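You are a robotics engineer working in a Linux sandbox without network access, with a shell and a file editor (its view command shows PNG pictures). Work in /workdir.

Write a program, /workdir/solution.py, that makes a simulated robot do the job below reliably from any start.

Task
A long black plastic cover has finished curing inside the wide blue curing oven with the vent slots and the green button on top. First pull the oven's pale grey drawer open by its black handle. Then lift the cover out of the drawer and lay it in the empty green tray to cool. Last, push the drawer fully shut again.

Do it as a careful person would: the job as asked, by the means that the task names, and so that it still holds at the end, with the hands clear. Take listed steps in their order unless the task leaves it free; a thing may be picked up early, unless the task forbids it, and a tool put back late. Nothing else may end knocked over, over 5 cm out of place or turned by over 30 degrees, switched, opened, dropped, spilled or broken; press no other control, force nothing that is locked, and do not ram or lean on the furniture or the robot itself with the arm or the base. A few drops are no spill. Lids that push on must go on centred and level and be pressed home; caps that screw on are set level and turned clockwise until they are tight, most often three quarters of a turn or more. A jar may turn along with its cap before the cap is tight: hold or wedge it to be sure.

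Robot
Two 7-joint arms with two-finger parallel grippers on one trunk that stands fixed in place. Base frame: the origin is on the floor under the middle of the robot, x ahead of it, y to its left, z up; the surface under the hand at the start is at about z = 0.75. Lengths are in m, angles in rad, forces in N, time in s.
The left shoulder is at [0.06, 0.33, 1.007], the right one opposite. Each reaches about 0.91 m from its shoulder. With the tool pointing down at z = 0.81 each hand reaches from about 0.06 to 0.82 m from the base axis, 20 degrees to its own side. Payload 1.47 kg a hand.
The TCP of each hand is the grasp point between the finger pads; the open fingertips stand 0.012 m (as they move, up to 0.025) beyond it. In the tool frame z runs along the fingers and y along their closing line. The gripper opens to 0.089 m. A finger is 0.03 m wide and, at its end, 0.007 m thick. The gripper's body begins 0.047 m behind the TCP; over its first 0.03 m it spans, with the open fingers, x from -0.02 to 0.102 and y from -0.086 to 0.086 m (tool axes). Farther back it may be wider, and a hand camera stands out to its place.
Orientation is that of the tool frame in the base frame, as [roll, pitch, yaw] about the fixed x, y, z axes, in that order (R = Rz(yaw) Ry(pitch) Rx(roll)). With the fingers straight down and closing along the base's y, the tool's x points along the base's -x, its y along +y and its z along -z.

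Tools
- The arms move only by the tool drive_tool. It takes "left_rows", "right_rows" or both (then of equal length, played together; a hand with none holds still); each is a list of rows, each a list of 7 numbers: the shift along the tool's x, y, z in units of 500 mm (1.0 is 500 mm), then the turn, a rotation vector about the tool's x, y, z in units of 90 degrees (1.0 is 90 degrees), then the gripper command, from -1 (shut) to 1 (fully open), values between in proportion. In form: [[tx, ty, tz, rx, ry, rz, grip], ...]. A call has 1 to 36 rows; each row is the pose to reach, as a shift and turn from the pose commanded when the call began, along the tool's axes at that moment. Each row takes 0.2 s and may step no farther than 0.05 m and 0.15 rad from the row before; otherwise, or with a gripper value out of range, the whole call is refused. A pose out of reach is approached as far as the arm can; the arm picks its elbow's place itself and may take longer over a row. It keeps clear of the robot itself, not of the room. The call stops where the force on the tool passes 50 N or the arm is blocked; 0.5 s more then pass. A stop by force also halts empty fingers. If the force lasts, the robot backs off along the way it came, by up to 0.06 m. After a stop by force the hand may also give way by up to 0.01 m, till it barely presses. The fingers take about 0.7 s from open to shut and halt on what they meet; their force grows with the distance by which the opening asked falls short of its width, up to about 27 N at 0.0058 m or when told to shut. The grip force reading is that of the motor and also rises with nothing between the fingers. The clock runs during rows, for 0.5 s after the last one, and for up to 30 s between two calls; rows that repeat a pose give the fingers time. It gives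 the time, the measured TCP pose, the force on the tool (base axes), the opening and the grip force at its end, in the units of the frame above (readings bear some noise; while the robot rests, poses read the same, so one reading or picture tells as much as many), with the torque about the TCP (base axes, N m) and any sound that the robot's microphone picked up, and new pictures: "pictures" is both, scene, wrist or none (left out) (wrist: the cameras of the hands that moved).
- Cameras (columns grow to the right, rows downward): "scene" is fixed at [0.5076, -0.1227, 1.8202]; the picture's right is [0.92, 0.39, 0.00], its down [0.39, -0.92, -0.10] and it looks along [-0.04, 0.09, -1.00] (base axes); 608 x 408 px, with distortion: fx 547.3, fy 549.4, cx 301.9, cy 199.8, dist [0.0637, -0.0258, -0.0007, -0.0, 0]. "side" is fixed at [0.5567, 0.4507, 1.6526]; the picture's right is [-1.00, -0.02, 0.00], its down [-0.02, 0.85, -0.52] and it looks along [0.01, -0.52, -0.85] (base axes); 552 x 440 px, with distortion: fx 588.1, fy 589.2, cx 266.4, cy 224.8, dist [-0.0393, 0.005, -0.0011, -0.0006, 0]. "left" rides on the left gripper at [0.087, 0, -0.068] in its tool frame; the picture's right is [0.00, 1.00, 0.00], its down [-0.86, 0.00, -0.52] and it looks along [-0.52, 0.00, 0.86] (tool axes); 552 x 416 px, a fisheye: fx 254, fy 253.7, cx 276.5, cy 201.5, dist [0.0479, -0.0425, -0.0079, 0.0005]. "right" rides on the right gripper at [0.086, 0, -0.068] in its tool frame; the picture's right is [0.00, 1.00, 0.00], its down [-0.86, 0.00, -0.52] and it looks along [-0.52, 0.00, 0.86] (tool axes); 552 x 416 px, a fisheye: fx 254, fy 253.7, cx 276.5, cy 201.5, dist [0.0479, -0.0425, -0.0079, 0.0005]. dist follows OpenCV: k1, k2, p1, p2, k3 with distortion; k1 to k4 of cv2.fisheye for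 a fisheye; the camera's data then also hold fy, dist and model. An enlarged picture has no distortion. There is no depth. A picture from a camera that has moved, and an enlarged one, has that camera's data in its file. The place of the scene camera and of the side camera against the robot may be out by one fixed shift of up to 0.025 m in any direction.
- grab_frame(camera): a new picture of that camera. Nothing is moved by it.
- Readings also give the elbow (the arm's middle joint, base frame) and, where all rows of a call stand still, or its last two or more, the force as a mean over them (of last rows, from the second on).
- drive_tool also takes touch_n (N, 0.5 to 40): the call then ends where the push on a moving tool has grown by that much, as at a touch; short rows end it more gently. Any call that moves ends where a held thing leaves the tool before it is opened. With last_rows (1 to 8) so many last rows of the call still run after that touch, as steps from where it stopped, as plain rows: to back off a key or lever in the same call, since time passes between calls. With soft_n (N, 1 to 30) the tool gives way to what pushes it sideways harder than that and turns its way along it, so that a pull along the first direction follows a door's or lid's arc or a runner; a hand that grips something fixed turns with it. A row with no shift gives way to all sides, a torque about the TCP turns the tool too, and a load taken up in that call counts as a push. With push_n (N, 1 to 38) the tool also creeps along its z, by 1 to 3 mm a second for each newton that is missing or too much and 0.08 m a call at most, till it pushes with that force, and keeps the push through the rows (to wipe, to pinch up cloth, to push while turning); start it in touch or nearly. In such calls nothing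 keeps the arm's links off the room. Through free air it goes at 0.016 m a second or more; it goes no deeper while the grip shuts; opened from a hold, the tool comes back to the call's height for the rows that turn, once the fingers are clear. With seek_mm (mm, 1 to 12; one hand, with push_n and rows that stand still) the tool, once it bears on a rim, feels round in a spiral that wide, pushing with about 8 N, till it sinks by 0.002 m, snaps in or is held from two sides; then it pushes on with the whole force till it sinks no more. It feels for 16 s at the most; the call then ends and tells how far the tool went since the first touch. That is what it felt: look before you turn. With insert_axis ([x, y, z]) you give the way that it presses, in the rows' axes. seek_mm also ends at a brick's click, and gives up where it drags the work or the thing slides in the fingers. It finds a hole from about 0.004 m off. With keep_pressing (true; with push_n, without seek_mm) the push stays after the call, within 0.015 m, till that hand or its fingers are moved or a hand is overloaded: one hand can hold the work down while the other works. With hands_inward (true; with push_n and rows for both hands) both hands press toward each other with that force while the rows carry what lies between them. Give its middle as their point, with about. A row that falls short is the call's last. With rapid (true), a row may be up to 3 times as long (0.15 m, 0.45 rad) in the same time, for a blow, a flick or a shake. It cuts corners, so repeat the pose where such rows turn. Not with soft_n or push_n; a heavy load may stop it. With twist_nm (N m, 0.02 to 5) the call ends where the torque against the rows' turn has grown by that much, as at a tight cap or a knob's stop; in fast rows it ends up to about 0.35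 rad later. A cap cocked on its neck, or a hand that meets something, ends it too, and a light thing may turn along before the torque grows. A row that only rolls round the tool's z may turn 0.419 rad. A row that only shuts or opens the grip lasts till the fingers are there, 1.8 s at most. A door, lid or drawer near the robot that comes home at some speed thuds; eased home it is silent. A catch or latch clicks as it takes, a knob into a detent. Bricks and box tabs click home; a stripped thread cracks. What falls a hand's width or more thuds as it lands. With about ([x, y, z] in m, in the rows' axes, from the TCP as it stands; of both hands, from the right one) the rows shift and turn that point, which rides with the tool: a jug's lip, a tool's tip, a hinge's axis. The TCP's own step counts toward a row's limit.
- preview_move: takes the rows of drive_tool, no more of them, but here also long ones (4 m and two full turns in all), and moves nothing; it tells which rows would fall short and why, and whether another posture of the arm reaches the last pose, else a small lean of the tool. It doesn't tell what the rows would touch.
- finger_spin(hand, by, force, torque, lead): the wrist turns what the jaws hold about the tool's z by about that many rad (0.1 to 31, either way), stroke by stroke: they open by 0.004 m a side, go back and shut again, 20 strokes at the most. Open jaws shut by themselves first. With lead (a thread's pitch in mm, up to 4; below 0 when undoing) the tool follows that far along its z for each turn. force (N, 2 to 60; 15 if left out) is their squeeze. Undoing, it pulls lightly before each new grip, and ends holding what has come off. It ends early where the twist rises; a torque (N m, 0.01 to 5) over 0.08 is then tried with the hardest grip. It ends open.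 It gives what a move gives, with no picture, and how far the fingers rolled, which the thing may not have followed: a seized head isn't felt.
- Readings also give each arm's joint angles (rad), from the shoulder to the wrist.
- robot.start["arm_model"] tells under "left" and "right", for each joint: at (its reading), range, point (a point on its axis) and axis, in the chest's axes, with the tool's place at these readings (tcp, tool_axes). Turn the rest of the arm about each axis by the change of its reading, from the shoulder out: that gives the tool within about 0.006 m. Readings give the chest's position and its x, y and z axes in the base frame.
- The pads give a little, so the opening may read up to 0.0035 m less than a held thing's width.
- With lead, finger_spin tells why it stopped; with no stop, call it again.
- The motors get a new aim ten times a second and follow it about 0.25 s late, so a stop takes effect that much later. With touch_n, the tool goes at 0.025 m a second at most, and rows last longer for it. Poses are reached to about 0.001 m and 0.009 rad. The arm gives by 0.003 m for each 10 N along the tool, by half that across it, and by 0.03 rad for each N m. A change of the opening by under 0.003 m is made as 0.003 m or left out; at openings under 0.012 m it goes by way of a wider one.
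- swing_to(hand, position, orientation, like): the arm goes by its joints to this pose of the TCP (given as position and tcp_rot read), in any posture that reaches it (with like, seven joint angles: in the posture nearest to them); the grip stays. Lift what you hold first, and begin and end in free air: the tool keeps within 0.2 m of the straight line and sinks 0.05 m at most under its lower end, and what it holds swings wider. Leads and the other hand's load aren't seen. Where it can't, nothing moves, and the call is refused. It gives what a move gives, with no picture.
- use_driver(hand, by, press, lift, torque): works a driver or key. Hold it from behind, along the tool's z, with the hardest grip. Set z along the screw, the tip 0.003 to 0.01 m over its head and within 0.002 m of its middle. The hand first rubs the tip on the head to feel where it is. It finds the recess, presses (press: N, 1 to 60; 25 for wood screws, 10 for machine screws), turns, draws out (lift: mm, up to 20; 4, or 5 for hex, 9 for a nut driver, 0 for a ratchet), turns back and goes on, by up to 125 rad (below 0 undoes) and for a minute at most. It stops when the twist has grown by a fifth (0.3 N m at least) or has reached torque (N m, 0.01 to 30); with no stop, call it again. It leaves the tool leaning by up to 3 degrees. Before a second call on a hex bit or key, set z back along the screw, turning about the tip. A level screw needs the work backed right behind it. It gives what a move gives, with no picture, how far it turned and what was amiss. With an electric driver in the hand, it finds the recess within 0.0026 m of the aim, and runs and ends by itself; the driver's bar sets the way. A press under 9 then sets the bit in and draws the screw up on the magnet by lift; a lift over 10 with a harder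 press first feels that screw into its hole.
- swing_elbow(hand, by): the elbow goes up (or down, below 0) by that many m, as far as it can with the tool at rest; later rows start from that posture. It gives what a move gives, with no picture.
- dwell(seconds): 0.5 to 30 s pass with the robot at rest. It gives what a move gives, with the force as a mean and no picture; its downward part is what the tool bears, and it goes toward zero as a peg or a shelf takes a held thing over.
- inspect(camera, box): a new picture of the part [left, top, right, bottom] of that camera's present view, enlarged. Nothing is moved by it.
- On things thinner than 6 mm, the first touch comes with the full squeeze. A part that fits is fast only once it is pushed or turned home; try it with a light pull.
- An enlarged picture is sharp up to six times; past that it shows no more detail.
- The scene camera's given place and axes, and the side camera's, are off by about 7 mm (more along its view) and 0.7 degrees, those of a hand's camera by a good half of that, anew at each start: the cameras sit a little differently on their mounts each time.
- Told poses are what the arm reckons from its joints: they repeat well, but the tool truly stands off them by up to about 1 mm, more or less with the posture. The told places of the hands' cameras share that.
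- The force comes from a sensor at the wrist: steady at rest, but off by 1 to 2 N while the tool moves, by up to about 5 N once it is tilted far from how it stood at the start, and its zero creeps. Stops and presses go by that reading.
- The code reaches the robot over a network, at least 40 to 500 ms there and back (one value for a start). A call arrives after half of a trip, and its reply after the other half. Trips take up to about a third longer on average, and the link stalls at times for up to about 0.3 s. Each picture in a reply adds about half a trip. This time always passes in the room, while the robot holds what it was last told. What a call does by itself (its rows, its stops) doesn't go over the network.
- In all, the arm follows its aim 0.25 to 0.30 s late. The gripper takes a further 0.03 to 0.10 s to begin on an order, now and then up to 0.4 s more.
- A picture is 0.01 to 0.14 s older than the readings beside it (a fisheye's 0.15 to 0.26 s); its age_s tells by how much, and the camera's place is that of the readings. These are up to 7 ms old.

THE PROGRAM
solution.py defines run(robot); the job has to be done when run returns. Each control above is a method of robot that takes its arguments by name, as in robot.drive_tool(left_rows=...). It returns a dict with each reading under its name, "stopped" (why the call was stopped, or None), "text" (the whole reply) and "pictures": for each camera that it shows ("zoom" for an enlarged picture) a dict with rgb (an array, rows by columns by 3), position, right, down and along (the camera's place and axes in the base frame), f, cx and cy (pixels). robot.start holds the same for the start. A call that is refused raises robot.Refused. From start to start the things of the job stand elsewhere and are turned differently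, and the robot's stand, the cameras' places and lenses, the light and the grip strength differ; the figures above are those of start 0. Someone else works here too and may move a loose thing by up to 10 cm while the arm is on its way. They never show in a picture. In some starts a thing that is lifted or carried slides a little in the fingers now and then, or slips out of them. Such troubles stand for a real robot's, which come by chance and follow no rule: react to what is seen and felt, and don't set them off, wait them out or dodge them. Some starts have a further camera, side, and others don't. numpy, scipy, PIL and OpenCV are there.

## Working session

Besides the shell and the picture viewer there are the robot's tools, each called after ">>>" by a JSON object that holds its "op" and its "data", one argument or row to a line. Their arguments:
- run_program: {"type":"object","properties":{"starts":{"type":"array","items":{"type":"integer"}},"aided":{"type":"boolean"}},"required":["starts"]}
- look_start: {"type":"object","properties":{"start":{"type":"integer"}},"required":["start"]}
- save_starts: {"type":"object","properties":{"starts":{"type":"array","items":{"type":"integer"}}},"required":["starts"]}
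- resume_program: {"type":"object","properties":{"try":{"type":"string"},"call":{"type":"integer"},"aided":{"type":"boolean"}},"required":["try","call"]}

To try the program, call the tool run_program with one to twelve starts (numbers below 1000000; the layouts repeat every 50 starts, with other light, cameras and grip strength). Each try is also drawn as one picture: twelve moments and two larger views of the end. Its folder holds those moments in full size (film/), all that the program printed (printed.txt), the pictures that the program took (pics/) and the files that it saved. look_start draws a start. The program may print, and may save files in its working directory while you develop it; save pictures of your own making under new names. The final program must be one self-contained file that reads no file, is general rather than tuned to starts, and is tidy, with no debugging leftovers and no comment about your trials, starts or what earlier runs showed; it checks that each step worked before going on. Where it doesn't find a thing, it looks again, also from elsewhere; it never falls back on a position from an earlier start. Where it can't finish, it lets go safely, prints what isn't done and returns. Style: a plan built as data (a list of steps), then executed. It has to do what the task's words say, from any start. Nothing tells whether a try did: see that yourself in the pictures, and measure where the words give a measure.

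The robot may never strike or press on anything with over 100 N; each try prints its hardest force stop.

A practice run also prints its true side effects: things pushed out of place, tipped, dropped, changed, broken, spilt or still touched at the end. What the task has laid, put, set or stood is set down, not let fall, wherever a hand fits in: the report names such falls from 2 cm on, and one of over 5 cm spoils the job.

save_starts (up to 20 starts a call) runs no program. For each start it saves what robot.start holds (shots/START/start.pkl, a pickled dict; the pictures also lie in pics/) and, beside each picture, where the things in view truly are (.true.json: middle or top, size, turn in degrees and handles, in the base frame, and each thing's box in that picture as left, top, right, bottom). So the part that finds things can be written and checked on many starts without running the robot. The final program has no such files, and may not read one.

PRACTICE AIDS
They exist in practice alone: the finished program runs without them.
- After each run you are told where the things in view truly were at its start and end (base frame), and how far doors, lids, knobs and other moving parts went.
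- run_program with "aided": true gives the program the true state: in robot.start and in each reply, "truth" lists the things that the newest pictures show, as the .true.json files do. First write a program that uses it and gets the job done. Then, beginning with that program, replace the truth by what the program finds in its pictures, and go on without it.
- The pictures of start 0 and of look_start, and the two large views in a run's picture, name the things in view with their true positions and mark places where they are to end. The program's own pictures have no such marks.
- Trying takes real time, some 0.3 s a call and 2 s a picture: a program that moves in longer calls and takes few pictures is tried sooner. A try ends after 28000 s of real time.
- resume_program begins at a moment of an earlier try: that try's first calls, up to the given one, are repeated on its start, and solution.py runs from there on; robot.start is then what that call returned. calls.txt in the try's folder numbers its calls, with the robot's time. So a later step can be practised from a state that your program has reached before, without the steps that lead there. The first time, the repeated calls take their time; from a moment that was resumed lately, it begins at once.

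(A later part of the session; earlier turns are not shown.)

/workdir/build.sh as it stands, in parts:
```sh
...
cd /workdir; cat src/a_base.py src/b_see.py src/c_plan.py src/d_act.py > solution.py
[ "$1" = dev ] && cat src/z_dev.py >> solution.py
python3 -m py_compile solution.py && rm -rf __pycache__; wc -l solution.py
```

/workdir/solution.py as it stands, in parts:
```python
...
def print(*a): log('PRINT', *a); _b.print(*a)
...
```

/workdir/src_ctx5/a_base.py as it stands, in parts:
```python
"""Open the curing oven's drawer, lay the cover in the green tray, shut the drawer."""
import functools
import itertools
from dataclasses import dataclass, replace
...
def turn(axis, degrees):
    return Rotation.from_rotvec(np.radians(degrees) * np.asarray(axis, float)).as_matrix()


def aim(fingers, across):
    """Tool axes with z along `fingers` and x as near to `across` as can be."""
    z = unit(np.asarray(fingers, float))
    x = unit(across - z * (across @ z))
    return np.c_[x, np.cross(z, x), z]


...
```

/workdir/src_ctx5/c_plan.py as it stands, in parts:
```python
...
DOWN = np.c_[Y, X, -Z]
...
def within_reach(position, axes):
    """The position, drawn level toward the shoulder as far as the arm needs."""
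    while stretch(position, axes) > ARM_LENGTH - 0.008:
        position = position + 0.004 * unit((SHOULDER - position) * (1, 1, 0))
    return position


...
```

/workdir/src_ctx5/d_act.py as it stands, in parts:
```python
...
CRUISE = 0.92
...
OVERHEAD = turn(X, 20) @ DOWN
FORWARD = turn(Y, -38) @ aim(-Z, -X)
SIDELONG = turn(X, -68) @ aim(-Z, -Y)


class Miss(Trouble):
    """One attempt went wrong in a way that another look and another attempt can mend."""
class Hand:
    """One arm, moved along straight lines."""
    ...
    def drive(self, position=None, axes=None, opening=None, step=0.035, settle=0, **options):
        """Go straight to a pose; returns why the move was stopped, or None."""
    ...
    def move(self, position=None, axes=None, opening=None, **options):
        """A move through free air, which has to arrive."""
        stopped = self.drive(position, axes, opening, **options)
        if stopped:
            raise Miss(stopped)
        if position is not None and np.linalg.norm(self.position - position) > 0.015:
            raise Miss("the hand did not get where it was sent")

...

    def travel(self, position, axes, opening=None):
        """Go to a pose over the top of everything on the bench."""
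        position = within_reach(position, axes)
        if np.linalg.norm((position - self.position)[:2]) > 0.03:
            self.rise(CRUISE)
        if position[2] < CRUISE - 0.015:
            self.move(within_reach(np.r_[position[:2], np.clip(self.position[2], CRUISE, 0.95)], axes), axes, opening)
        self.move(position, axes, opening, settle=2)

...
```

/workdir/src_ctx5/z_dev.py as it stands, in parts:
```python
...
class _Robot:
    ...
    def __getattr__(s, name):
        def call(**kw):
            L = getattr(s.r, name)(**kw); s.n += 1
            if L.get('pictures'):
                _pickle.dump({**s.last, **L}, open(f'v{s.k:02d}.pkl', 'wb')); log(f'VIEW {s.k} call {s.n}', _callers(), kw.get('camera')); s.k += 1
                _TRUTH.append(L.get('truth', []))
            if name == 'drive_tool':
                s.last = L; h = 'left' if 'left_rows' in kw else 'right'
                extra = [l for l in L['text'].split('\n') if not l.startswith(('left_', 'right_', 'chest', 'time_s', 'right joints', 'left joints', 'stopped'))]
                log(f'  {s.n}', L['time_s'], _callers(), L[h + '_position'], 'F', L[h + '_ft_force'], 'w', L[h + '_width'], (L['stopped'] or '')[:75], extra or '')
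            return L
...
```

```bash
cd /workdir; cat src/a_base.py src/b_see.py src/c_plan.py src/d_act.py > solution.py; cat >> solution.py <<'E'

def run(robot):
    np.set_printoptions(precision=2, suppress=True, linewidth=200)
    hand, w = Hand(robot, "right"), Hand(robot, "left")
    q = lambda t: print(t, hand.reply["time_s"], hand.position, np.array(hand.reply["right_joint angles"]), np.array(hand.reply["right_elbow"]), hand.reply["stopped"] if "stopped" in hand.reply else "")
    w.drive(np.array([0.38, 0.45, 1.1]), SIDELONG)
    q("start")
    hand.drive(np.array([0.5, -0.13, 1.05]), aim(-Z, -X)); q("ready")
    try:
        hand.reply = robot.swing_to(hand="right", position=hand.reply["right_position"], orientation=hand.reply["right_tcp_rot"], like=[-0.5, 0.4, 1.0, 1.8, -0.3, 1.4, -2.5]); q("swung")
        print(hand.reply["text"][:200].replace("\n", " | "))
    except robot.Refused as e:
        print("refused", e)
    for p, a in (((0.58, -0.07, 1.02), FORWARD), ((0.66, -0.26, 0.98), OVERHEAD), ((0.4, -0.2, 0.98), OVERHEAD), ((0.38, 0.05, 0.98), OVERHEAD), ((0.42, 0.1, 0.9), DOWN), ((0.62, 0.05, 0.92), DOWN)):
        hand.drive(np.array(p), a); q("at")
E
```

```text
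(no output)
```

>>> {"op": "run_program", "data": {
  "starts": [75,62,57]
}}

```text
start 75: the program ran to its end; ended at 23 s after 9 calls; force stops 0; side effects: none; picture: runs/024_start75/film.png
truly, at the start (base frame, m): curing box drawer middle [0.888, -0.07, 0.784], slid to 0.0 (shut 0.0, open 0.17); green pass tray top [0.435, 0.1, 0.754], turned 0.0 degrees; green pass tray middle [0.435, 0.1, 0.765], turned 0.0 degrees; driver board middle [0.467, -0.19, 0.762], turned -88.0 degrees; board brush middle [0.625, 0.08, 0.767], turned -90.0 degrees; white-dot hub bearing middle [0.69, 0.265, 0.775], slid to 0.0 (shut 0.0, open 0.007); lamp head middle [0.655, -0.225, 0.778], turned -100.0 degrees; lamp head middle [0.645, -0.15, 0.778], turned -82.0 degrees; white-dot spindle hub middle [0.69, 0.265, 0.761], turned -90.0 degrees; yellow-dot hub bearing middle [0.695, 0.325, 0.775], slid to 0.0 (shut 0.0, open 0.007); yellow-dot spindle hub middle [0.695, 0.325, 0.761], turned -90.0 degrees; white spacer middle [0.728, 0.212, 0.768], turned -90.0 degrees; red-dot hub bearing middle [0.69, 0.385, 0.775], slid to 0.0 (shut 0.0, open 0.007); sponge middle [0.62, -0.045, 0.765]; white spacer middle [0.737, 0.291, 0.768], turned -90.0 degrees; red-dot spindle hub middle [0.69, 0.385, 0.761], turned -90.0 degrees
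truly, at the end (base frame, m): curing box drawer middle [0.888, -0.07, 0.784], slid to 0.0 (shut 0.0, open 0.17); black yoke cover middle [0.925, -0.07, 0.78], turned -90.0 degrees; green pass tray top [0.435, 0.1, 0.754], turned 0.0 degrees; board brush middle [0.625, 0.08, 0.767], turned -90.0 degrees; alcohol pad middle [0.691, 0.05, 0.757], turned -90.0 degrees; sponge middle [0.62, -0.045, 0.765]; lamp head middle [0.645, -0.15, 0.778], turned -82.0 degrees; white spacer middle [0.728, 0.212, 0.768], turned -90.0 degrees; green pass tray middle [0.435, 0.1, 0.765], turned 0.0 degrees; lid middle [0.815, 0.165, 0.791], turned -90.0 degrees; white-dot hub bearing middle [0.69, 0.265, 0.775], slid to 0.0 (shut 0.0, open 0.007); parts tub middle [0.815, 0.165, 0.771], turned -90.0 degrees; white-dot spindle hub middle [0.69, 0.265, 0.761], turned -90.0 degrees; white spacer middle [0.749, 0.249, 0.768], turned -90.0 degrees; white spacer middle [0.737, 0.291, 0.768], turned -90.0 degrees; lamp head middle [0.655, -0.225, 0.778], turned -100.0 degrees
truly, parts that move: curing box drawer slides from 0 (shut) to 170 (open) mm: 0 at the start, 0 to 0 on the way, 0 at the end; white-dot hub bearing slides from 0 (shut) to 7 (open) mm: 0 at the start, 0 to 0 on the way, 0 at the end; yellow-dot hub bearing slides from 0 (shut) to 7 (open) mm: 0 at the start, 0 to 0 on the way, 0 at the end; red-dot hub bearing slides from 0 (shut) to 7 (open) mm: 0 at the start, 0 to 0 on the way, 0 at the end; motor pinion turns from 0 (shut) to 360 (open) degrees: -0 at the start, -0 to -0 on the way, -0 at the end; curing box start button slides from 0 (shut) to 4 (open) mm: -0 at the start, -0 to -0 on the way, -0 at the end
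start 0.0 [ 0.45 -0.23  1.02] [ 1.68 -0.79 -1.07  2.12 -0.68  1.5  -2.31] [ 0.13 -0.51  1.23] None
ready 5.3 [ 0.5  -0.13  1.05] [ 2.2  -0.56 -1.43  1.75 -0.55  1.49 -2.3 ] [ 0.19 -0.42  1.26] None
swung 9.3 [ 0.5  -0.13  1.05] [-0.41  0.02  0.84  1.79 -0.01  1.34 -2.71] [ 0.11 -0.31  1.3 ] None
time_s: 9.3 | left_position: [0.38, 0.4502, 1.1007] | left_tcp_rot: [-3.135, -1.183, -1.581] | left_ft_force: [-1.7, 2.4, 0.1] | left_moment: [-0.12, -0.09, 0.25] | left_width: 0.0887 | left_gripper_force: 0.0 | le
at 11.5 [ 0.58 -0.07  1.02] [-0.38  0.02  0.91  2.1  -0.68  0.55 -2.12] [ 0.11 -0.3   1.3 ] None
at 15.3 [ 0.66 -0.26  0.98] [-0.54  0.54  0.72  1.45  0.    1.23 -1.47] [ 0.24 -0.4   1.24] None
at 17.6 [ 0.4  -0.2   0.98] [-0.64 -0.56  0.68  2.43  0.73  1.28 -1.87] [-0.02 -0.23  1.28] None
at 20.0 [0.38 0.05 0.98] [-0.71 -0.44  1.33  2.13  0.84  1.05 -1.33] [ 0.01 -0.22  1.28] None
at 21.3 [0.42 0.1  0.9 ] [-1.33 -0.74  1.93  1.72  0.73  1.22 -1.16] [ 0.06 -0.11  1.21] None
at 23.1 [0.62 0.05 0.92] [-2.1  -1.03  2.13  0.94  0.81  1.51 -1.28] [ 0.23 -0.12  1.14] None

start 62: the program ran to its end; ended at 25 s after 9 calls; force stops 0; side effects: none; picture: runs/024_start62/film.png
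truly, at the start (base frame, m): curing box drawer middle [0.938, -0.12, 0.784], slid to 0.0 (shut 0.0, open 0.17); green pass tray top [0.42, 0.004, 0.754], turned 0.0 degrees; lamp head middle [0.64, -0.321, 0.778], turned -100.0 degrees; driver board middle [0.452, -0.286, 0.762], turned -88.0 degrees; lamp head middle [0.63, -0.246, 0.778], turned -82.0 degrees; green pass tray middle [0.42, 0.004, 0.765], turned 0.0 degrees; sponge middle [0.605, -0.141, 0.765]; board brush middle [0.61, -0.016, 0.767], turned -90.0 degrees; alcohol pad middle [0.676, -0.046, 0.757], turned -90.0 degrees; white-dot hub bearing middle [0.74, 0.215, 0.775], slid to 0.0 (shut 0.0, open 0.007); white-dot spindle hub middle [0.74, 0.215, 0.761], turned -90.0 degrees; yellow-dot hub bearing middle [0.745, 0.275, 0.775], slid to 0.0 (shut 0.0, open 0.007); white spacer middle [0.778, 0.162, 0.768], turned -90.0 degrees; motor lead middle [0.435, -0.688, 0.764]; yellow-dot spindle hub middle [0.745, 0.275, 0.761], turned -90.0 degrees; red-dot hub bearing middle [0.74, 0.335, 0.775], slid to 0.0 (shut 0.0, open 0.007)
truly, at the end (base frame, m): curing box drawer middle [0.938, -0.12, 0.784], slid to 0.0 (shut 0.0, open 0.17); black yoke cover middle [0.993, -0.151, 0.78], turned 78.0 degrees; green pass tray top [0.42, 0.004, 0.754], turned 0.0 degrees; board brush middle [0.61, -0.016, 0.767], turned -90.0 degrees; alcohol pad middle [0.676, -0.046, 0.757], turned -90.0 degrees; sponge middle [0.605, -0.141, 0.765]; white spacer middle [0.778, 0.162, 0.768], turned -90.0 degrees; white-dot hub bearing middle [0.74, 0.215, 0.775], slid to 0.0 (shut 0.0, open 0.007); white-dot spindle hub middle [0.74, 0.215, 0.761], turned -90.0 degrees; green pass tray middle [0.42, 0.004, 0.765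], turned 0.0 degrees; white spacer middle [0.799, 0.199, 0.768], turned -90.0 degrees; lid middle [0.865, 0.115, 0.791], turned -90.0 degrees; yellow-dot hub bearing middle [0.745, 0.275, 0.775], slid to 0.0 (shut 0.0, open 0.007); parts tub middle [0.865, 0.115, 0.771], turned -90.0 degrees; white spacer middle [0.787, 0.241, 0.768], turned -90.0 degrees; yellow-dot spindle hub middle [0.745, 0.275, 0.761], turned -90.0 degrees
truly, parts that move: curing box drawer slides from 0 (shut) to 170 (open) mm: 0 at the start, 0 to 0 on the way, 0 at the end; white-dot hub bearing slides from 0 (shut) to 7 (open) mm: 0 at the start, 0 to 0 on the way, 0 at the end; yellow-dot hub bearing slides from 0 (shut) to 7 (open) mm: 0 at the start, 0 to 0 on the way, 0 at the end; red-dot hub bearing slides from 0 (shut) to 7 (open) mm: 0 at the start, 0 to 0 on the way, 0 at the end; motor pinion turns from 0 (shut) to 360 (open) degrees: -0 at the start, -0 to -0 on the way, -0 at the end; curing box start button slides from 0 (shut) to 4 (open) mm: -0 at the start, -0 to -0 on the way, -0 at the end
start 0.0 [ 0.52 -0.35  0.96] [ 1.62 -0.58 -1.44  2.04 -0.61  1.25 -2.72] [ 0.12 -0.48  1.26] None
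ready 5.8 [ 0.5  -0.13  1.05] [ 2.14 -0.33 -1.52  1.77 -0.33  1.4  -2.46] [ 0.15 -0.38  1.28] None
swung 9.8 [ 0.5  -0.13  1.05] [-0.65  0.03  1.09  1.78 -0.03  1.34 -2.69] [ 0.11 -0.31  1.3 ] None
time_s: 9.8 | left_position: [0.3797, 0.4505, 1.1002] | left_tcp_rot: [3.142, -1.185, -1.571] | left_ft_force: [0.3, -0.5, 0.2] | left_moment: [0.07, 0.01, -0.03] | left_width: 0.0888 | left_gripper_force: 0.1 | le
at 11.8 [ 0.58 -0.07  1.02] [-0.78  0.05  1.33  2.09 -0.73  0.56 -2.08] [ 0.12 -0.31  1.3 ] None
at 15.6 [ 0.66 -0.26  0.98] [-0.7   0.64  0.97  1.45 -0.18  1.24 -1.37] [ 0.24 -0.43  1.22] None
at 18.0 [ 0.4  -0.2   0.98] [-0.89 -0.69  0.85  2.4   0.86  1.41 -1.98] [-0.01 -0.18  1.25] None
at 20.2 [0.38 0.05 0.98] [-0.86 -0.76  1.32  2.1   1.11  1.31 -1.49] [-0.03 -0.15  1.23] None
at 22.2 [0.42 0.1  0.9 ] [-1.26 -0.98  1.7   1.69  0.99  1.4  -1.29] [ 0.03 -0.08  1.17] None
at 24.9 [0.62 0.05 0.92] [-2.05 -1.11  1.92  0.92  1.    1.59 -1.33] [ 0.23 -0.11  1.12] None

start 57: the program ran to its end; ended at 26 s after 9 calls; force stops 0; side effects: none; picture: runs/024_start57/film.png
truly, at the start (base frame, m): curing box drawer middle [0.838, -0.02, 0.784], slid to 0.0 (shut 0.0, open 0.17); black yoke cover middle [0.868, 0.027, 0.78], turned 77.0 degrees; green pass tray top [0.32, 0.188, 0.754], turned 0.0 degrees; board brush middle [0.51, 0.168, 0.767], turned -90.0 degrees; lamp head middle [0.54, -0.137, 0.778], turned -100.0 degrees; white-dot hub bearing middle [0.64, 0.315, 0.775], slid to 0.0 (shut 0.0, open 0.007); green pass tray middle [0.32, 0.188, 0.765], turned 0.0 degrees; alcohol pad middle [0.576, 0.138, 0.757], turned -90.0 degrees; white-dot spindle hub middle [0.64, 0.315, 0.761], turned -90.0 degrees; driver board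 middle [0.352, -0.102, 0.762], turned -88.0 degrees; lamp head middle [0.53, -0.062, 0.778], turned -82.0 degrees; yellow-dot hub bearing middle [0.645, 0.375, 0.775], slid to 0.0 (shut 0.0, open 0.007); white spacer middle [0.678, 0.262, 0.768], turned -90.0 degrees; yellow-dot spindle hub middle [0.645, 0.375, 0.761], turned -90.0 degrees; sponge middle [0.505, 0.043, 0.765]; red-dot hub bearing middle [0.64, 0.435, 0.775], slid to 0.0 (shut 0.0, open 0.007)
truly, at the end (base frame, m): curing box drawer middle [0.838, -0.02, 0.784], slid to 0.0 (shut 0.0, open 0.17); black yoke cover middle [0.868, 0.027, 0.78], turned 77.0 degrees; green pass tray top [0.32, 0.188, 0.754], turned 0.0 degrees; alcohol pad middle [0.576, 0.138, 0.757], turned -90.0 degrees; sponge middle [0.505, 0.043, 0.765]; lamp head middle [0.53, -0.062, 0.778], turned -82.0 degrees; board brush middle [0.51, 0.168, 0.767], turned -90.0 degrees; lamp head middle [0.54, -0.137, 0.778], turned -100.0 degrees; lid middle [0.765, 0.215, 0.791], turned -90.0 degrees; parts tub middle [0.765, 0.215, 0.771], turned -90.0 degrees; white spacer middle [0.678, 0.262, 0.768], turned -90.0 degrees; curing box start button middle [0.84, -0.14, 0.88], slid to -0.0 (shut 0.0, open 0.004); white-dot hub bearing middle [0.64, 0.315, 0.775], slid to 0.0 (shut 0.0, open 0.007); white spacer middle [0.699, 0.299, 0.768], turned -90.0 degrees; white-dot spindle hub middle [0.64, 0.315, 0.761], turned -90.0 degrees; press ram middle [0.8, 0.33, 0.915], slid to 0.0 (shut 0.0, open 0.05)
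truly, parts that move: curing box drawer slides from 0 (shut) to 170 (open) mm: 0 at the start, 0 to 0 on the way, 0 at the end; white-dot hub bearing slides from 0 (shut) to 7 (open) mm: 0 at the start, 0 to 0 on the way, 0 at the end; yellow-dot hub bearing slides from 0 (shut) to 7 (open) mm: 0 at the start, 0 to 0 on the way, 0 at the end; red-dot hub bearing slides from 0 (shut) to 7 (open) mm: 0 at the start, 0 to 0 on the way, 0 at the end; curing box start button slides from 0 (shut) to 4 (open) mm: -0 at the start, -0 to -0 on the way, -0 at the end; press ram slides from 0 (shut) to 50 (open) mm: 0 at the start, 0 to 0 on the way, 0 at the end
start 0.0 [ 0.43 -0.18  1.03] [ 1.43 -0.46 -0.86  2.13 -0.35  1.34 -2.44] [ 0.09 -0.43  1.28] None
ready 5.7 [ 0.5  -0.13  1.05] [ 1.56  0.03 -1.15  1.79  0.03  1.34 -2.74] [ 0.11 -0.3   1.3 ] None
swung 9.8 [ 0.5  -0.13  1.05] [-0.57  0.02  1.01  1.79 -0.02  1.34 -2.7 ] [ 0.11 -0.31  1.3 ] None
time_s: 9.8 | left_position: [0.38, 0.4503, 1.1] | left_tcp_rot: [-3.126, -1.183, -1.583] | left_ft_force: [0.0, -1.1, 0.0] | left_moment: [0.05, -0.01, 0.01] | left_width: 0.089 | left_gripper_force: 0.1 | left_jo
at 12.3 [ 0.58 -0.07  1.02] [-0.8   0.04  1.33  2.09 -0.7   0.55 -2.1 ] [ 0.11 -0.31  1.3 ] None
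at 16.9 [ 0.66 -0.26  0.98] [-0.69  0.63  0.95  1.45 -0.16  1.24 -1.38] [ 0.24 -0.42  1.23] None
at 19.2 [ 0.4  -0.2   0.98] [-0.87 -0.69  0.85  2.41  0.86  1.4  -1.97] [-0.01 -0.18  1.26] None
at 21.4 [0.38 0.05 0.98] [-0.85 -0.74  1.32  2.1   1.09  1.29 -1.48] [-0.03 -0.15  1.23] None
at 23.3 [0.42 0.1  0.9 ] [-1.26 -0.95  1.72  1.7   0.97  1.38 -1.28] [ 0.04 -0.08  1.17] None
at 25.9 [0.62 0.05 0.92] [-2.06 -1.11  1.94  0.92  0.98  1.58 -1.32] [ 0.23 -0.11  1.12] None
```

```bash
cd /workdir; python3 - <<'E'
p='src/d_act.py'; s=open(p).read()
s=s.replace('''SIDELONG = turn(X, -68) @ aim(-Z, -Y)
''','''SIDELONG = turn(X, -68) @ aim(-Z, -Y)
SWING_PLACE = np.array([0.52, -0.15, 1.05])
EASY_POSTURE = [-0.5, 0.4, 1.0, 1.8, -0.3, 1.4, -1.1]
''')
s=s.replace('''    def travel(self, position, axes, opening=None):
        """Go to a pose over the top of everything on the bench."""
        position = within_reach(position, axes)
''','''    def unwind(self):
        """Swing the shoulder round, high over the bench, if its first joint is heading for its end."""
        first, second = self.reply[self.side + "_joint angles"][:2]
        if second < 0 and abs(first) > 1.3:
            self.drive(within_reach(np.r_[self.position[:2], max(self.position[2], CRUISE)], self.axes))
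            self.move(SWING_PLACE, DOWN)
            with contextlib.suppress(self.robot.Refused):
                self.reply = self.robot.swing_to(hand=self.side, position=self.reply[self.side + "_position"],
                                                 orientation=self.reply[self.side + "_tcp_rot"], like=EASY_POSTURE)

    def travel(self, position, axes, opening=None):
        """Go, with empty fingers, to a pose over the top of everything on the bench."""
        self.unwind()
        position = within_reach(position, axes)
''')
open(p,'w').write(s)
p='src/a_base.py'; s=open(p).read()
s=s.replace('import functools\n','import contextlib\nimport functools\n'); open(p,'w').write(s)
p='src/z_dev.py'; s=open(p).read()
s=s.replace("if name == 'drive_tool':","if name in ('drive_tool', 'swing_to'):").replace("'w', L[h + '_width'],","'w', L[h + '_width'], 'q', L[h + '_joint angles'][:2], 'SWING' * (name == 'swing_to'),")
open(p,'w').write(s)
E
./build.sh dev
```

```text
1198 solution.py
```

>>> {"op": "run_program", "data": {
  "starts": [75,62,59,109,102,78],
  "aided": true
}}

```text
start 75: the program ran to its end; ended at 311 s after 186 calls; force stops 0; side effects: none; picture: runs/025_start75/film.png
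truly, at the start (base frame, m): curing box drawer middle [0.888, -0.07, 0.784], slid to 0.0 (shut 0.0, open 0.17); green pass tray top [0.435, 0.1, 0.754], turned 0.0 degrees; green pass tray middle [0.435, 0.1, 0.765], turned 0.0 degrees; driver board middle [0.467, -0.19, 0.762], turned -88.0 degrees; board brush middle [0.625, 0.08, 0.767], turned -90.0 degrees; white-dot hub bearing middle [0.69, 0.265, 0.775], slid to 0.0 (shut 0.0, open 0.007); lamp head middle [0.655, -0.225, 0.778], turned -100.0 degrees; lamp head middle [0.645, -0.15, 0.778], turned -82.0 degrees; white-dot spindle hub middle [0.69, 0.265, 0.761], turned -90.0 degrees; yellow-dot hub bearing middle [0.695, 0.325, 0.775], slid to 0.0 (shut 0.0, open 0.007); yellow-dot spindle hub middle [0.695, 0.325, 0.761], turned -90.0 degrees; white spacer middle [0.728, 0.212, 0.768], turned -90.0 degrees; red-dot hub bearing middle [0.69, 0.385, 0.775], slid to 0.0 (shut 0.0, open 0.007); sponge middle [0.62, -0.045, 0.765]; white spacer middle [0.737, 0.291, 0.768], turned -90.0 degrees; red-dot spindle hub middle [0.69, 0.385, 0.761], turned -90.0 degrees
truly, at the end (base frame, m): curing box drawer middle [0.888, -0.07, 0.784], slid to -0.0 (shut 0.0, open 0.17); black yoke cover middle [0.437, 0.103, 0.765], turned -90.0 degrees; green pass tray top [0.435, 0.1, 0.754], turned 0.0 degrees; driver board middle [0.467, -0.19, 0.762], turned -88.0 degrees; lamp head middle [0.657, -0.224, 0.778], turned -99.0 degrees; lamp head middle [0.575, 0.495, 0.778], turned -84.0 degrees; lamp head middle [0.646, -0.148, 0.778], turned -83.0 degrees; lamp head middle [0.57, 0.565, 0.778], turned -84.0 degrees; lamp head middle [0.665, 0.485, 0.778], turned -87.0 degrees; red-dot hub bearing middle [0.69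, 0.385, 0.775], slid to 0.0 (shut 0.0, open 0.007); sponge middle [0.62, -0.045, 0.765]; yellow-dot hub bearing middle [0.695, 0.325, 0.775], slid to 0.0 (shut 0.0, open 0.007); red-dot spindle hub middle [0.69, 0.385, 0.761], turned -90.0 degrees; lamp head middle [0.66, 0.56, 0.778], turned -101.0 degrees; yellow-dot spindle hub middle [0.695, 0.325, 0.761], turned -90.0 degrees; white-dot hub bearing middle [0.69, 0.265, 0.775], slid to 0.0 (shut 0.0, open 0.007)
truly, parts that move: curing box drawer slides from 0 (shut) to 170 (open) mm: 0 at the start, 0 to 162.9 on the way, -0 at the end; white-dot hub bearing slides from 0 (shut) to 7 (open) mm: 0 at the start, 0 to 0 on the way, 0 at the end; yellow-dot hub bearing slides from 0 (shut) to 7 (open) mm: 0 at the start, 0 to 0 on the way, 0 at the end; red-dot hub bearing slides from 0 (shut) to 7 (open) mm: 0 at the start, 0 to 0 on the way, 0 at the end; motor pinion turns from 0 (shut) to 360 (open) degrees: -0 at the start, -0 to -0 on the way, -0 at the end; curing box start button slides from 0 (shut) to 4 (open) mm: -0 at the start, -0 to -0 on the way, -0 at the end; press ram slides from 0 (shut) to 50 (open) mm: 0 at the start, 0 to 0 on the way, 0 at the end

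start 62: the program ran to its end; ended at 140 s after 64 calls; force stops 0; side effects: none; picture: runs/025_start62/film.png
truly, at the start (base frame, m): curing box drawer middle [0.938, -0.12, 0.784], slid to 0.0 (shut 0.0, open 0.17); green pass tray top [0.42, 0.004, 0.754], turned 0.0 degrees; lamp head middle [0.64, -0.321, 0.778], turned -100.0 degrees; driver board middle [0.452, -0.286, 0.762], turned -88.0 degrees; lamp head middle [0.63, -0.246, 0.778], turned -82.0 degrees; green pass tray middle [0.42, 0.004, 0.765], turned 0.0 degrees; sponge middle [0.605, -0.141, 0.765]; board brush middle [0.61, -0.016, 0.767], turned -90.0 degrees; alcohol pad middle [0.676, -0.046, 0.757], turned -90.0 degrees; white-dot hub bearing middle [0.74, 0.215, 0.775], slid to 0.0 (shut 0.0, open 0.007); white-dot spindle hub middle [0.74, 0.215, 0.761], turned -90.0 degrees; yellow-dot hub bearing middle [0.745, 0.275, 0.775], slid to 0.0 (shut 0.0, open 0.007); white spacer middle [0.778, 0.162, 0.768], turned -90.0 degrees; motor lead middle [0.435, -0.688, 0.764]; yellow-dot spindle hub middle [0.745, 0.275, 0.761], turned -90.0 degrees; red-dot hub bearing middle [0.74, 0.335, 0.775], slid to 0.0 (shut 0.0, open 0.007)
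truly, at the end (base frame, m): curing box drawer middle [0.938, -0.12, 0.784], slid to -0.0 (shut 0.0, open 0.17); black yoke cover middle [0.419, 0.007, 0.765], turned 90.0 degrees; green pass tray top [0.42, 0.004, 0.754], turned 0.0 degrees; driver board middle [0.452, -0.286, 0.762], turned -88.0 degrees; lamp head middle [0.63, -0.246, 0.778], turned -82.0 degrees; lamp head middle [0.64, -0.321, 0.778], turned -100.0 degrees; sponge middle [0.605, -0.141, 0.765]; lamp head middle [0.625, 0.445, 0.778], turned -84.0 degrees; green pass tray middle [0.42, 0.004, 0.765], turned 0.0 degrees; board brush middle [0.61, -0.016, 0.767], turned -90.0 degrees; lamp head middle [0.62, 0.515, 0.778], turned -84.0 degrees; alcohol pad middle [0.676, -0.046, 0.757], turned -90.0 degrees; lamp head middle [0.715, 0.435, 0.778], turned -87.0 degrees; red-dot hub bearing middle [0.74, 0.335, 0.775], slid to 0.0 (shut 0.0, open 0.007); yellow-dot hub bearing middle [0.745, 0.275, 0.775], slid to 0.0 (shut 0.0, open 0.007)
truly, parts that move: curing box drawer slides from 0 (shut) to 170 (open) mm: 0 at the start, 0 to 170 on the way, -0 at the end; white-dot hub bearing slides from 0 (shut) to 7 (open) mm: 0 at the start, 0 to 0 on the way, 0 at the end; yellow-dot hub bearing slides from 0 (shut) to 7 (open) mm: 0 at the start, 0 to 0 on the way, 0 at the end; red-dot hub bearing slides from 0 (shut) to 7 (open) mm: 0 at the start, 0 to 0 on the way, 0 at the end; motor pinion turns from 0 (shut) to 360 (open) degrees: -0 at the start, -0 to -0 on the way, -0 at the end; curing box start button slides from 0 (shut) to 4 (open) mm: -0 at the start, -0 to -0 on the way, -0 at the end; press ram slides from 0 (shut) to 50 (open) mm: 0 at the start, 0 to 0 on the way, 0 at the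 end; press lever turns from 0 (shut) to 110 (open) degrees: -0 at the start, -0 to -0 on the way, -0 at the end

start 59: the program ran to its end; ended at 146 s after 64 calls; force stops 0; side effects: none; picture: runs/025_start59/film.png
truly, at the start (base frame, m): curing box drawer middle [0.838, -0.07, 0.784], slid to 0.0 (shut 0.0, open 0.17); black yoke cover middle [0.91, -0.027, 0.78], turned -97.0 degrees; green pass tray top [0.32, 0.06, 0.754], turned 0.0 degrees; lamp head middle [0.54, -0.265, 0.778], turned -100.0 degrees; lamp head middle [0.53, -0.19, 0.778], turned -82.0 degrees; driver board middle [0.352, -0.23, 0.762], turned -88.0 degrees; sponge middle [0.505, -0.085, 0.765]; board brush middle [0.51, 0.04, 0.767], turned -90.0 degrees; green pass tray middle [0.32, 0.06, 0.765], turned 0.0 degrees; alcohol pad middle [0.576, 0.01, 0.757], turned -90.0 degrees; white-dot hub bearing middle [0.64, 0.265, 0.775], slid to 0.0 (shut 0.0, open 0.007); white-dot spindle hub middle [0.64, 0.265, 0.761], turned -90.0 degrees; white spacer middle [0.678, 0.212, 0.768], turned -90.0 degrees; curing box start button middle [0.84, -0.19, 0.88], slid to -0.0 (shut 0.0, open 0.004); yellow-dot hub bearing middle [0.645, 0.325, 0.775], slid to 0.0 (shut 0.0, open 0.007); white spacer middle [0.699, 0.249, 0.768], turned -90.0 degrees
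truly, at the end (base frame, m): curing box drawer middle [0.838, -0.07, 0.784], slid to -0.0 (shut 0.0, open 0.17); black yoke cover middle [0.319, 0.06, 0.765], turned -89.0 degrees; green pass tray top [0.32, 0.06, 0.754], turned 0.0 degrees; lamp head middle [0.54, -0.265, 0.778], turned -100.0 degrees; lamp head middle [0.53, -0.19, 0.778], turned -82.0 degrees; driver board middle [0.352, -0.23, 0.762], turned -88.0 degrees; sponge middle [0.505, -0.085, 0.765]; lamp head middle [0.525, 0.495, 0.778], turned -84.0 degrees; lamp head middle [0.52, 0.565, 0.778], turned -84.0 degrees; board brush middle [0.51, 0.04, 0.767], turned -90.0 degrees; alcohol pad middle [0.576, 0.01, 0.757], turned -90.0 degrees; curing box start button middle [0.84, -0.19, 0.88], slid to -0.0 (shut 0.0, open 0.004); green pass tray middle [0.32, 0.06, 0.765], turned 0.0 degrees; lamp head middle [0.615, 0.485, 0.778], turned -87.0 degrees; red-dot hub bearing middle [0.64, 0.385, 0.775], slid to 0.0 (shut 0.0, open 0.007); motor lead middle [0.335, -0.638, 0.764]
truly, parts that move: curing box drawer slides from 0 (shut) to 170 (open) mm: 0 at the start, 0 to 170 on the way, -0 at the end; white-dot hub bearing slides from 0 (shut) to 7 (open) mm: 0 at the start, 0 to 0 on the way, 0 at the end; curing box start button slides from 0 (shut) to 4 (open) mm: -0 at the start, -0 to -0 on the way, -0 at the end; yellow-dot hub bearing slides from 0 (shut) to 7 (open) mm: 0 at the start, 0 to 0 on the way, 0 at the end; motor pinion turns from 0 (shut) to 360 (open) degrees: -0 at the start, -0 to -0 on the way, -0 at the end; red-dot hub bearing slides from 0 (shut) to 7 (open) mm: 0 at the start, 0 to 0 on the way, 0 at the end; press ram slides from 0 (shut) to 50 (open) mm: 0 at the start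, 0 to 0 on the way, 0 at the end; press lever turns from 0 (shut) to 110 (open) degrees: -0 at the start, -0 to -0 on the way, -0 at the end

start 109: the program ran to its end; ended at 130 s after 65 calls; force stops 0; side effects: none; picture: runs/025_start109/film.png
truly, at the start (base frame, m): curing box drawer middle [0.838, -0.07, 0.784], slid to 0.0 (shut 0.0, open 0.17); black yoke cover middle [0.91, -0.027, 0.78], turned -97.0 degrees; green pass tray top [0.32, 0.06, 0.754], turned 0.0 degrees; lamp head middle [0.53, -0.19, 0.778], turned -82.0 degrees; driver board middle [0.352, -0.23, 0.762], turned -88.0 degrees; lamp head middle [0.54, -0.265, 0.778], turned -100.0 degrees; sponge middle [0.505, -0.085, 0.765]; board brush middle [0.51, 0.04, 0.767], turned -90.0 degrees; green pass tray middle [0.32, 0.06, 0.765], turned 0.0 degrees; alcohol pad middle [0.576, 0.01, 0.757], turned -90.0 degrees; white-dot hub bearing middle [0.64, 0.265, 0.775], slid to 0.0 (shut 0.0, open 0.007); white-dot spindle hub middle [0.64, 0.265, 0.761], turned -90.0 degrees; white spacer middle [0.678, 0.212, 0.768], turned -90.0 degrees; yellow-dot hub bearing middle [0.645, 0.325, 0.775], slid to 0.0 (shut 0.0, open 0.007); white spacer middle [0.699, 0.249, 0.768], turned -90.0 degrees; yellow-dot spindle hub middle [0.645, 0.325, 0.761], turned -90.0 degrees
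truly, at the end (base frame, m): curing box drawer middle [0.838, -0.07, 0.784], slid to -0.0 (shut 0.0, open 0.17); black yoke cover middle [0.316, 0.058, 0.765], turned -91.0 degrees; green pass tray top [0.32, 0.06, 0.754], turned 0.0 degrees; lamp head middle [0.54, -0.265, 0.778], turned -100.0 degrees; lamp head middle [0.53, -0.19, 0.778], turned -82.0 degrees; driver board middle [0.352, -0.23, 0.762], turned -88.0 degrees; sponge middle [0.505, -0.085, 0.765]; lamp head middle [0.525, 0.495, 0.778], turned -84.0 degrees; lamp head middle [0.52, 0.565, 0.778], turned -84.0 degrees; board brush middle [0.51, 0.04, 0.767], turned -90.0 degrees; alcohol pad middle [0.576, 0.01, 0.757], turned -90.0 degrees; curing box start button middle [0.84, -0.19, 0.88], slid to -0.0 (shut 0.0, open 0.004); green pass tray middle [0.32, 0.06, 0.765], turned 0.0 degrees; lamp head middle [0.615, 0.485, 0.778], turned -87.0 degrees; red-dot hub bearing middle [0.64, 0.385, 0.775], slid to 0.0 (shut 0.0, open 0.007); motor lead middle [0.335, -0.638, 0.764]
truly, parts that move: curing box drawer slides from 0 (shut) to 170 (open) mm: 0 at the start, 0 to 170 on the way, -0 at the end; white-dot hub bearing slides from 0 (shut) to 7 (open) mm: 0 at the start, 0 to 0 on the way, 0 at the end; yellow-dot hub bearing slides from 0 (shut) to 7 (open) mm: 0 at the start, 0 to 0 on the way, 0 at the end; motor pinion turns from 0 (shut) to 360 (open) degrees: -0 at the start, -0 to -0 on the way, -0 at the end; red-dot hub bearing slides from 0 (shut) to 7 (open) mm: 0 at the start, 0 to 0 on the way, 0 at the end; curing box start button slides from 0 (shut) to 4 (open) mm: -0 at the start, -0 to -0 on the way, -0 at the end; press ram slides from 0 (shut) to 50 (open) mm: 0 at the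 start, 0 to 0 on the way, 0 at the end; press lever turns from 0 (shut) to 110 (open) degrees: -0 at the start, -0 to -0 on the way, -0 at the end

start 102: the program ran to its end; ended at 160 s after 68 calls; force stops 0; side effects: none; picture: runs/025_start102/film.png
truly, at the start (base frame, m): curing box drawer middle [0.888, -0.07, 0.784], slid to 0.0 (shut 0.0, open 0.17); black yoke cover middle [0.925, -0.082, 0.78], turned -74.0 degrees; green pass tray top [0.332, 0.1, 0.754], turned 0.0 degrees; board brush middle [0.522, 0.08, 0.767], turned -90.0 degrees; green pass tray middle [0.332, 0.1, 0.765], turned 0.0 degrees; alcohol pad middle [0.588, 0.05, 0.757], turned -90.0 degrees; driver board middle [0.364, -0.19, 0.762], turned -88.0 degrees; lamp head middle [0.542, -0.15, 0.778], turned -82.0 degrees; lamp head middle [0.552, -0.225, 0.778], turned -100.0 degrees; white-dot hub bearing middle [0.69, 0.265, 0.775], slid to 0.0 (shut 0.0, open 0.007); white-dot spindle hub middle [0.69, 0.265, 0.761], turned -90.0 degrees; sponge middle [0.517, -0.045, 0.765]; yellow-dot hub bearing middle [0.695, 0.325, 0.775], slid to 0.0 (shut 0.0, open 0.007); yellow-dot spindle hub middle [0.695, 0.325, 0.761], turned -90.0 degrees; white spacer middle [0.728, 0.212, 0.768], turned -90.0 degrees; red-dot hub bearing middle [0.69, 0.385, 0.775], slid to 0.0 (shut 0.0, open 0.007)
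truly, at the end (base frame, m): curing box drawer middle [0.888, -0.07, 0.784], slid to -0.0 (shut 0.0, open 0.17); black yoke cover middle [0.329, 0.099, 0.765], turned -90.0 degrees; green pass tray top [0.332, 0.1, 0.754], turned 0.0 degrees; lamp head middle [0.552, -0.225, 0.778], turned -100.0 degrees; lamp head middle [0.542, -0.15, 0.778], turned -82.0 degrees; driver board middle [0.364, -0.19, 0.762], turned -88.0 degrees; sponge middle [0.517, -0.045, 0.765]; lamp head middle [0.575, 0.495, 0.778], turned -84.0 degrees; lamp head middle [0.57, 0.565, 0.778], turned -84.0 degrees; motor lead middle [0.385, -0.638, 0.764]; green pass tray middle [0.332, 0.1, 0.765], turned 0.0 degrees
truly, parts that move: curing box drawer slides from 0 (shut) to 170 (open) mm: 0 at the start, 0 to 170 on the way, -0 at the end; white-dot hub bearing slides from 0 (shut) to 7 (open) mm: 0 at the start, 0 to 0 on the way, 0 at the end; yellow-dot hub bearing slides from 0 (shut) to 7 (open) mm: 0 at the start, 0 to 0 on the way, 0 at the end; red-dot hub bearing slides from 0 (shut) to 7 (open) mm: 0 at the start, 0 to 0 on the way, 0 at the end; motor pinion turns from 0 (shut) to 360 (open) degrees: -0 at the start, -0 to -0 on the way, -0 at the end; curing box start button slides from 0 (shut) to 4 (open) mm: -0 at the start, -0 to -0 on the way, -0 at the end; press ram slides from 0 (shut) to 50 (open) mm: 0 at the start, 0 to 0 on the way, 0 at the end; press lever turns from 0 (shut) to 110 (open) degrees: -0 at the start, -0 to -0 on the way, -0 at the end

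start 78: the program ran to its end; ended at 146 s after 61 calls; force stops 0; side effects: none; picture: runs/025_start78/film.png
truly, at the start (base frame, m): curing box drawer middle [0.888, -0.02, 0.784], slid to 0.0 (shut 0.0, open 0.17); black yoke cover middle [0.951, 0.031, 0.78], turned -108.0 degrees; green pass tray top [0.322, 0.15, 0.754], turned 0.0 degrees; lamp head middle [0.542, -0.175, 0.778], turned -100.0 degrees; lamp head middle [0.532, -0.1, 0.778], turned -82.0 degrees; board brush middle [0.512, 0.13, 0.767], turned -90.0 degrees; driver board middle [0.354, -0.14, 0.762], turned -88.0 degrees; green pass tray middle [0.322, 0.15, 0.765], turned 0.0 degrees; sponge middle [0.507, 0.005, 0.765]; alcohol pad middle [0.578, 0.1, 0.757], turned -90.0 degrees; curing box start button middle [0.89, -0.14, 0.88], slid to -0.0 (shut 0.0, open 0.004); white-dot hub bearing middle [0.69, 0.315, 0.775], slid to 0.0 (shut 0.0, open 0.007); white-dot spindle hub middle [0.69, 0.315, 0.761], turned -90.0 degrees; yellow-dot hub bearing middle [0.695, 0.375, 0.775], slid to 0.0 (shut 0.0, open 0.007); white spacer middle [0.728, 0.262, 0.768], turned -90.0 degrees; yellow-dot spindle hub middle [0.695, 0.375, 0.761], turned -90.0 degrees
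truly, at the end (base frame, m): curing box drawer middle [0.888, -0.02, 0.784], slid to -0.0 (shut 0.0, open 0.17); black yoke cover middle [0.317, 0.152, 0.765], turned -91.0 degrees; green pass tray top [0.322, 0.15, 0.754], turned 0.0 degrees; lamp head middle [0.542, -0.175, 0.778], turned -100.0 degrees; lamp head middle [0.532, -0.1, 0.778], turned -82.0 degrees; driver board middle [0.354, -0.14, 0.762], turned -88.0 degrees; motor lead middle [0.385, -0.588, 0.764]; sponge middle [0.507, 0.005, 0.765]; lamp head middle [0.575, 0.545, 0.778], turned -84.0 degrees; lamp head middle [0.57, 0.615, 0.778], turned -84.0 degrees; white connector middle [0.295, -0.586, 0.753], turned 178.0 degrees; green pass tray middle [0.322, 0.15, 0.765], turned 0.0 degrees
truly, parts that move: curing box drawer slides from 0 (shut) to 170 (open) mm: 0 at the start, 0 to 170 on the way, -0 at the end; curing box start button slides from 0 (shut) to 4 (open) mm: -0 at the start, -0 to -0 on the way, -0 at the end; white-dot hub bearing slides from 0 (shut) to 7 (open) mm: 0 at the start, 0 to 0 on the way, 0 at the end; yellow-dot hub bearing slides from 0 (shut) to 7 (open) mm: 0 at the start, 0 to 0 on the way, 0 at the end; red-dot hub bearing slides from 0 (shut) to 7 (open) mm: 0 at the start, 0 to 0 on the way, 0 at the end; press ram slides from 0 (shut) to 50 (open) mm: 0 at the start, 0 to 0 on the way, 0 at the end; press lever turns from 0 (shut) to 110 (open) degrees: -0 at the start, -0 to -0 on the way, -0 at the end
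```

```bash
cd /workdir; for d in runs/025_*; do echo "== $d"; grep -E "SWING|^PRINT|\['" $d/log.txt | grep -v ^FIT | sed -E "s/, /,/g; s/F \[[^]]*\] w [0-9.]+//" | cut -c1-190; done
```

```text
== runs/025_start102
  4 12.0 survey/find_oven/look_from/travel/unwind [0.5206,-0.1504,1.0504]  q [-0.621,0.096] SWING  
  17 35.9 survey/look_down/look_from/travel/unwind [0.5201,-0.1496,1.0496]  q [-0.653,0.096] SWING  
  56 127.1 shut_drawer/look_at_drawer/look_from/travel/unwind [0.5203,-0.1493,1.0511]  q [-0.607,0.105] SWING  
  63 148.1 shut_drawer/feel [0.8176,-0.0713,0.8359]  q [-0.059,1.1]  stopped in row 4 (right hand): the force on the tool changed by as much as  ['heard: click']
== runs/025_start109
  4 11.0 survey/find_oven/look_from/travel/unwind [0.5205,-0.1501,1.0497]  q [-0.627,0.105] SWING  
  21 43.6 open_drawer/travel/unwind [0.52,-0.1502,1.0499]  q [-0.651,0.087] SWING  
  60 120.4 shut_drawer/feel [0.7672,-0.0719,0.8354]  q [-0.037,0.895]  stopped in row 4 (right hand): the force on the tool changed by as much as  ['heard: click']
== runs/025_start59
  4 12.0 survey/find_oven/look_from/travel/unwind [0.5207,-0.149,1.0502]  q [-0.66,0.11] SWING  
  21 48.5 open_drawer/travel/unwind [0.5204,-0.1505,1.0506]  q [-0.644,0.093] SWING  
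  58 132.8 shut_drawer/feel [0.7656,-0.0708,0.8366]  q [-0.009,0.876]   ['heard: click']
== runs/025_start62
  4 12.2 survey/find_oven/look_from/travel/unwind [0.5204,-0.1496,1.0496]  q [-0.623,0.101] SWING  
  17 32.9 survey/look_down/look_from/travel/unwind [0.5194,-0.1499,1.0505]  q [-0.675,0.093] SWING  
  58 127.2 shut_drawer/feel [0.8656,-0.1199,0.8356]  q [0.304,1.094]   ['heard: click']
== runs/025_start75
  4 12.0 survey/find_oven/look_from/travel/unwind [0.5202,-0.1501,1.0499]  q [-0.641,0.099] SWING  
  17 31.9 survey/look_down/look_from/travel/unwind [0.5186,-0.1488,1.0506]  q [-0.641,0.091] SWING  
  119 212.1 shut_drawer/feel [0.8172,-0.0695,0.838]  q [0.328,0.963]  stopped in row 36 (right hand): the force on the tool changed by as much as ['heard: click']
== runs/025_start78
  51 117.9 shut_drawer/travel/unwind [0.5205,-0.15,1.0492]  q [-0.653,0.096] SWING  
  55 131.9 shut_drawer/feel [0.815,-0.0212,0.8363]  q [0.101,1.129]   ['heard: click']
```

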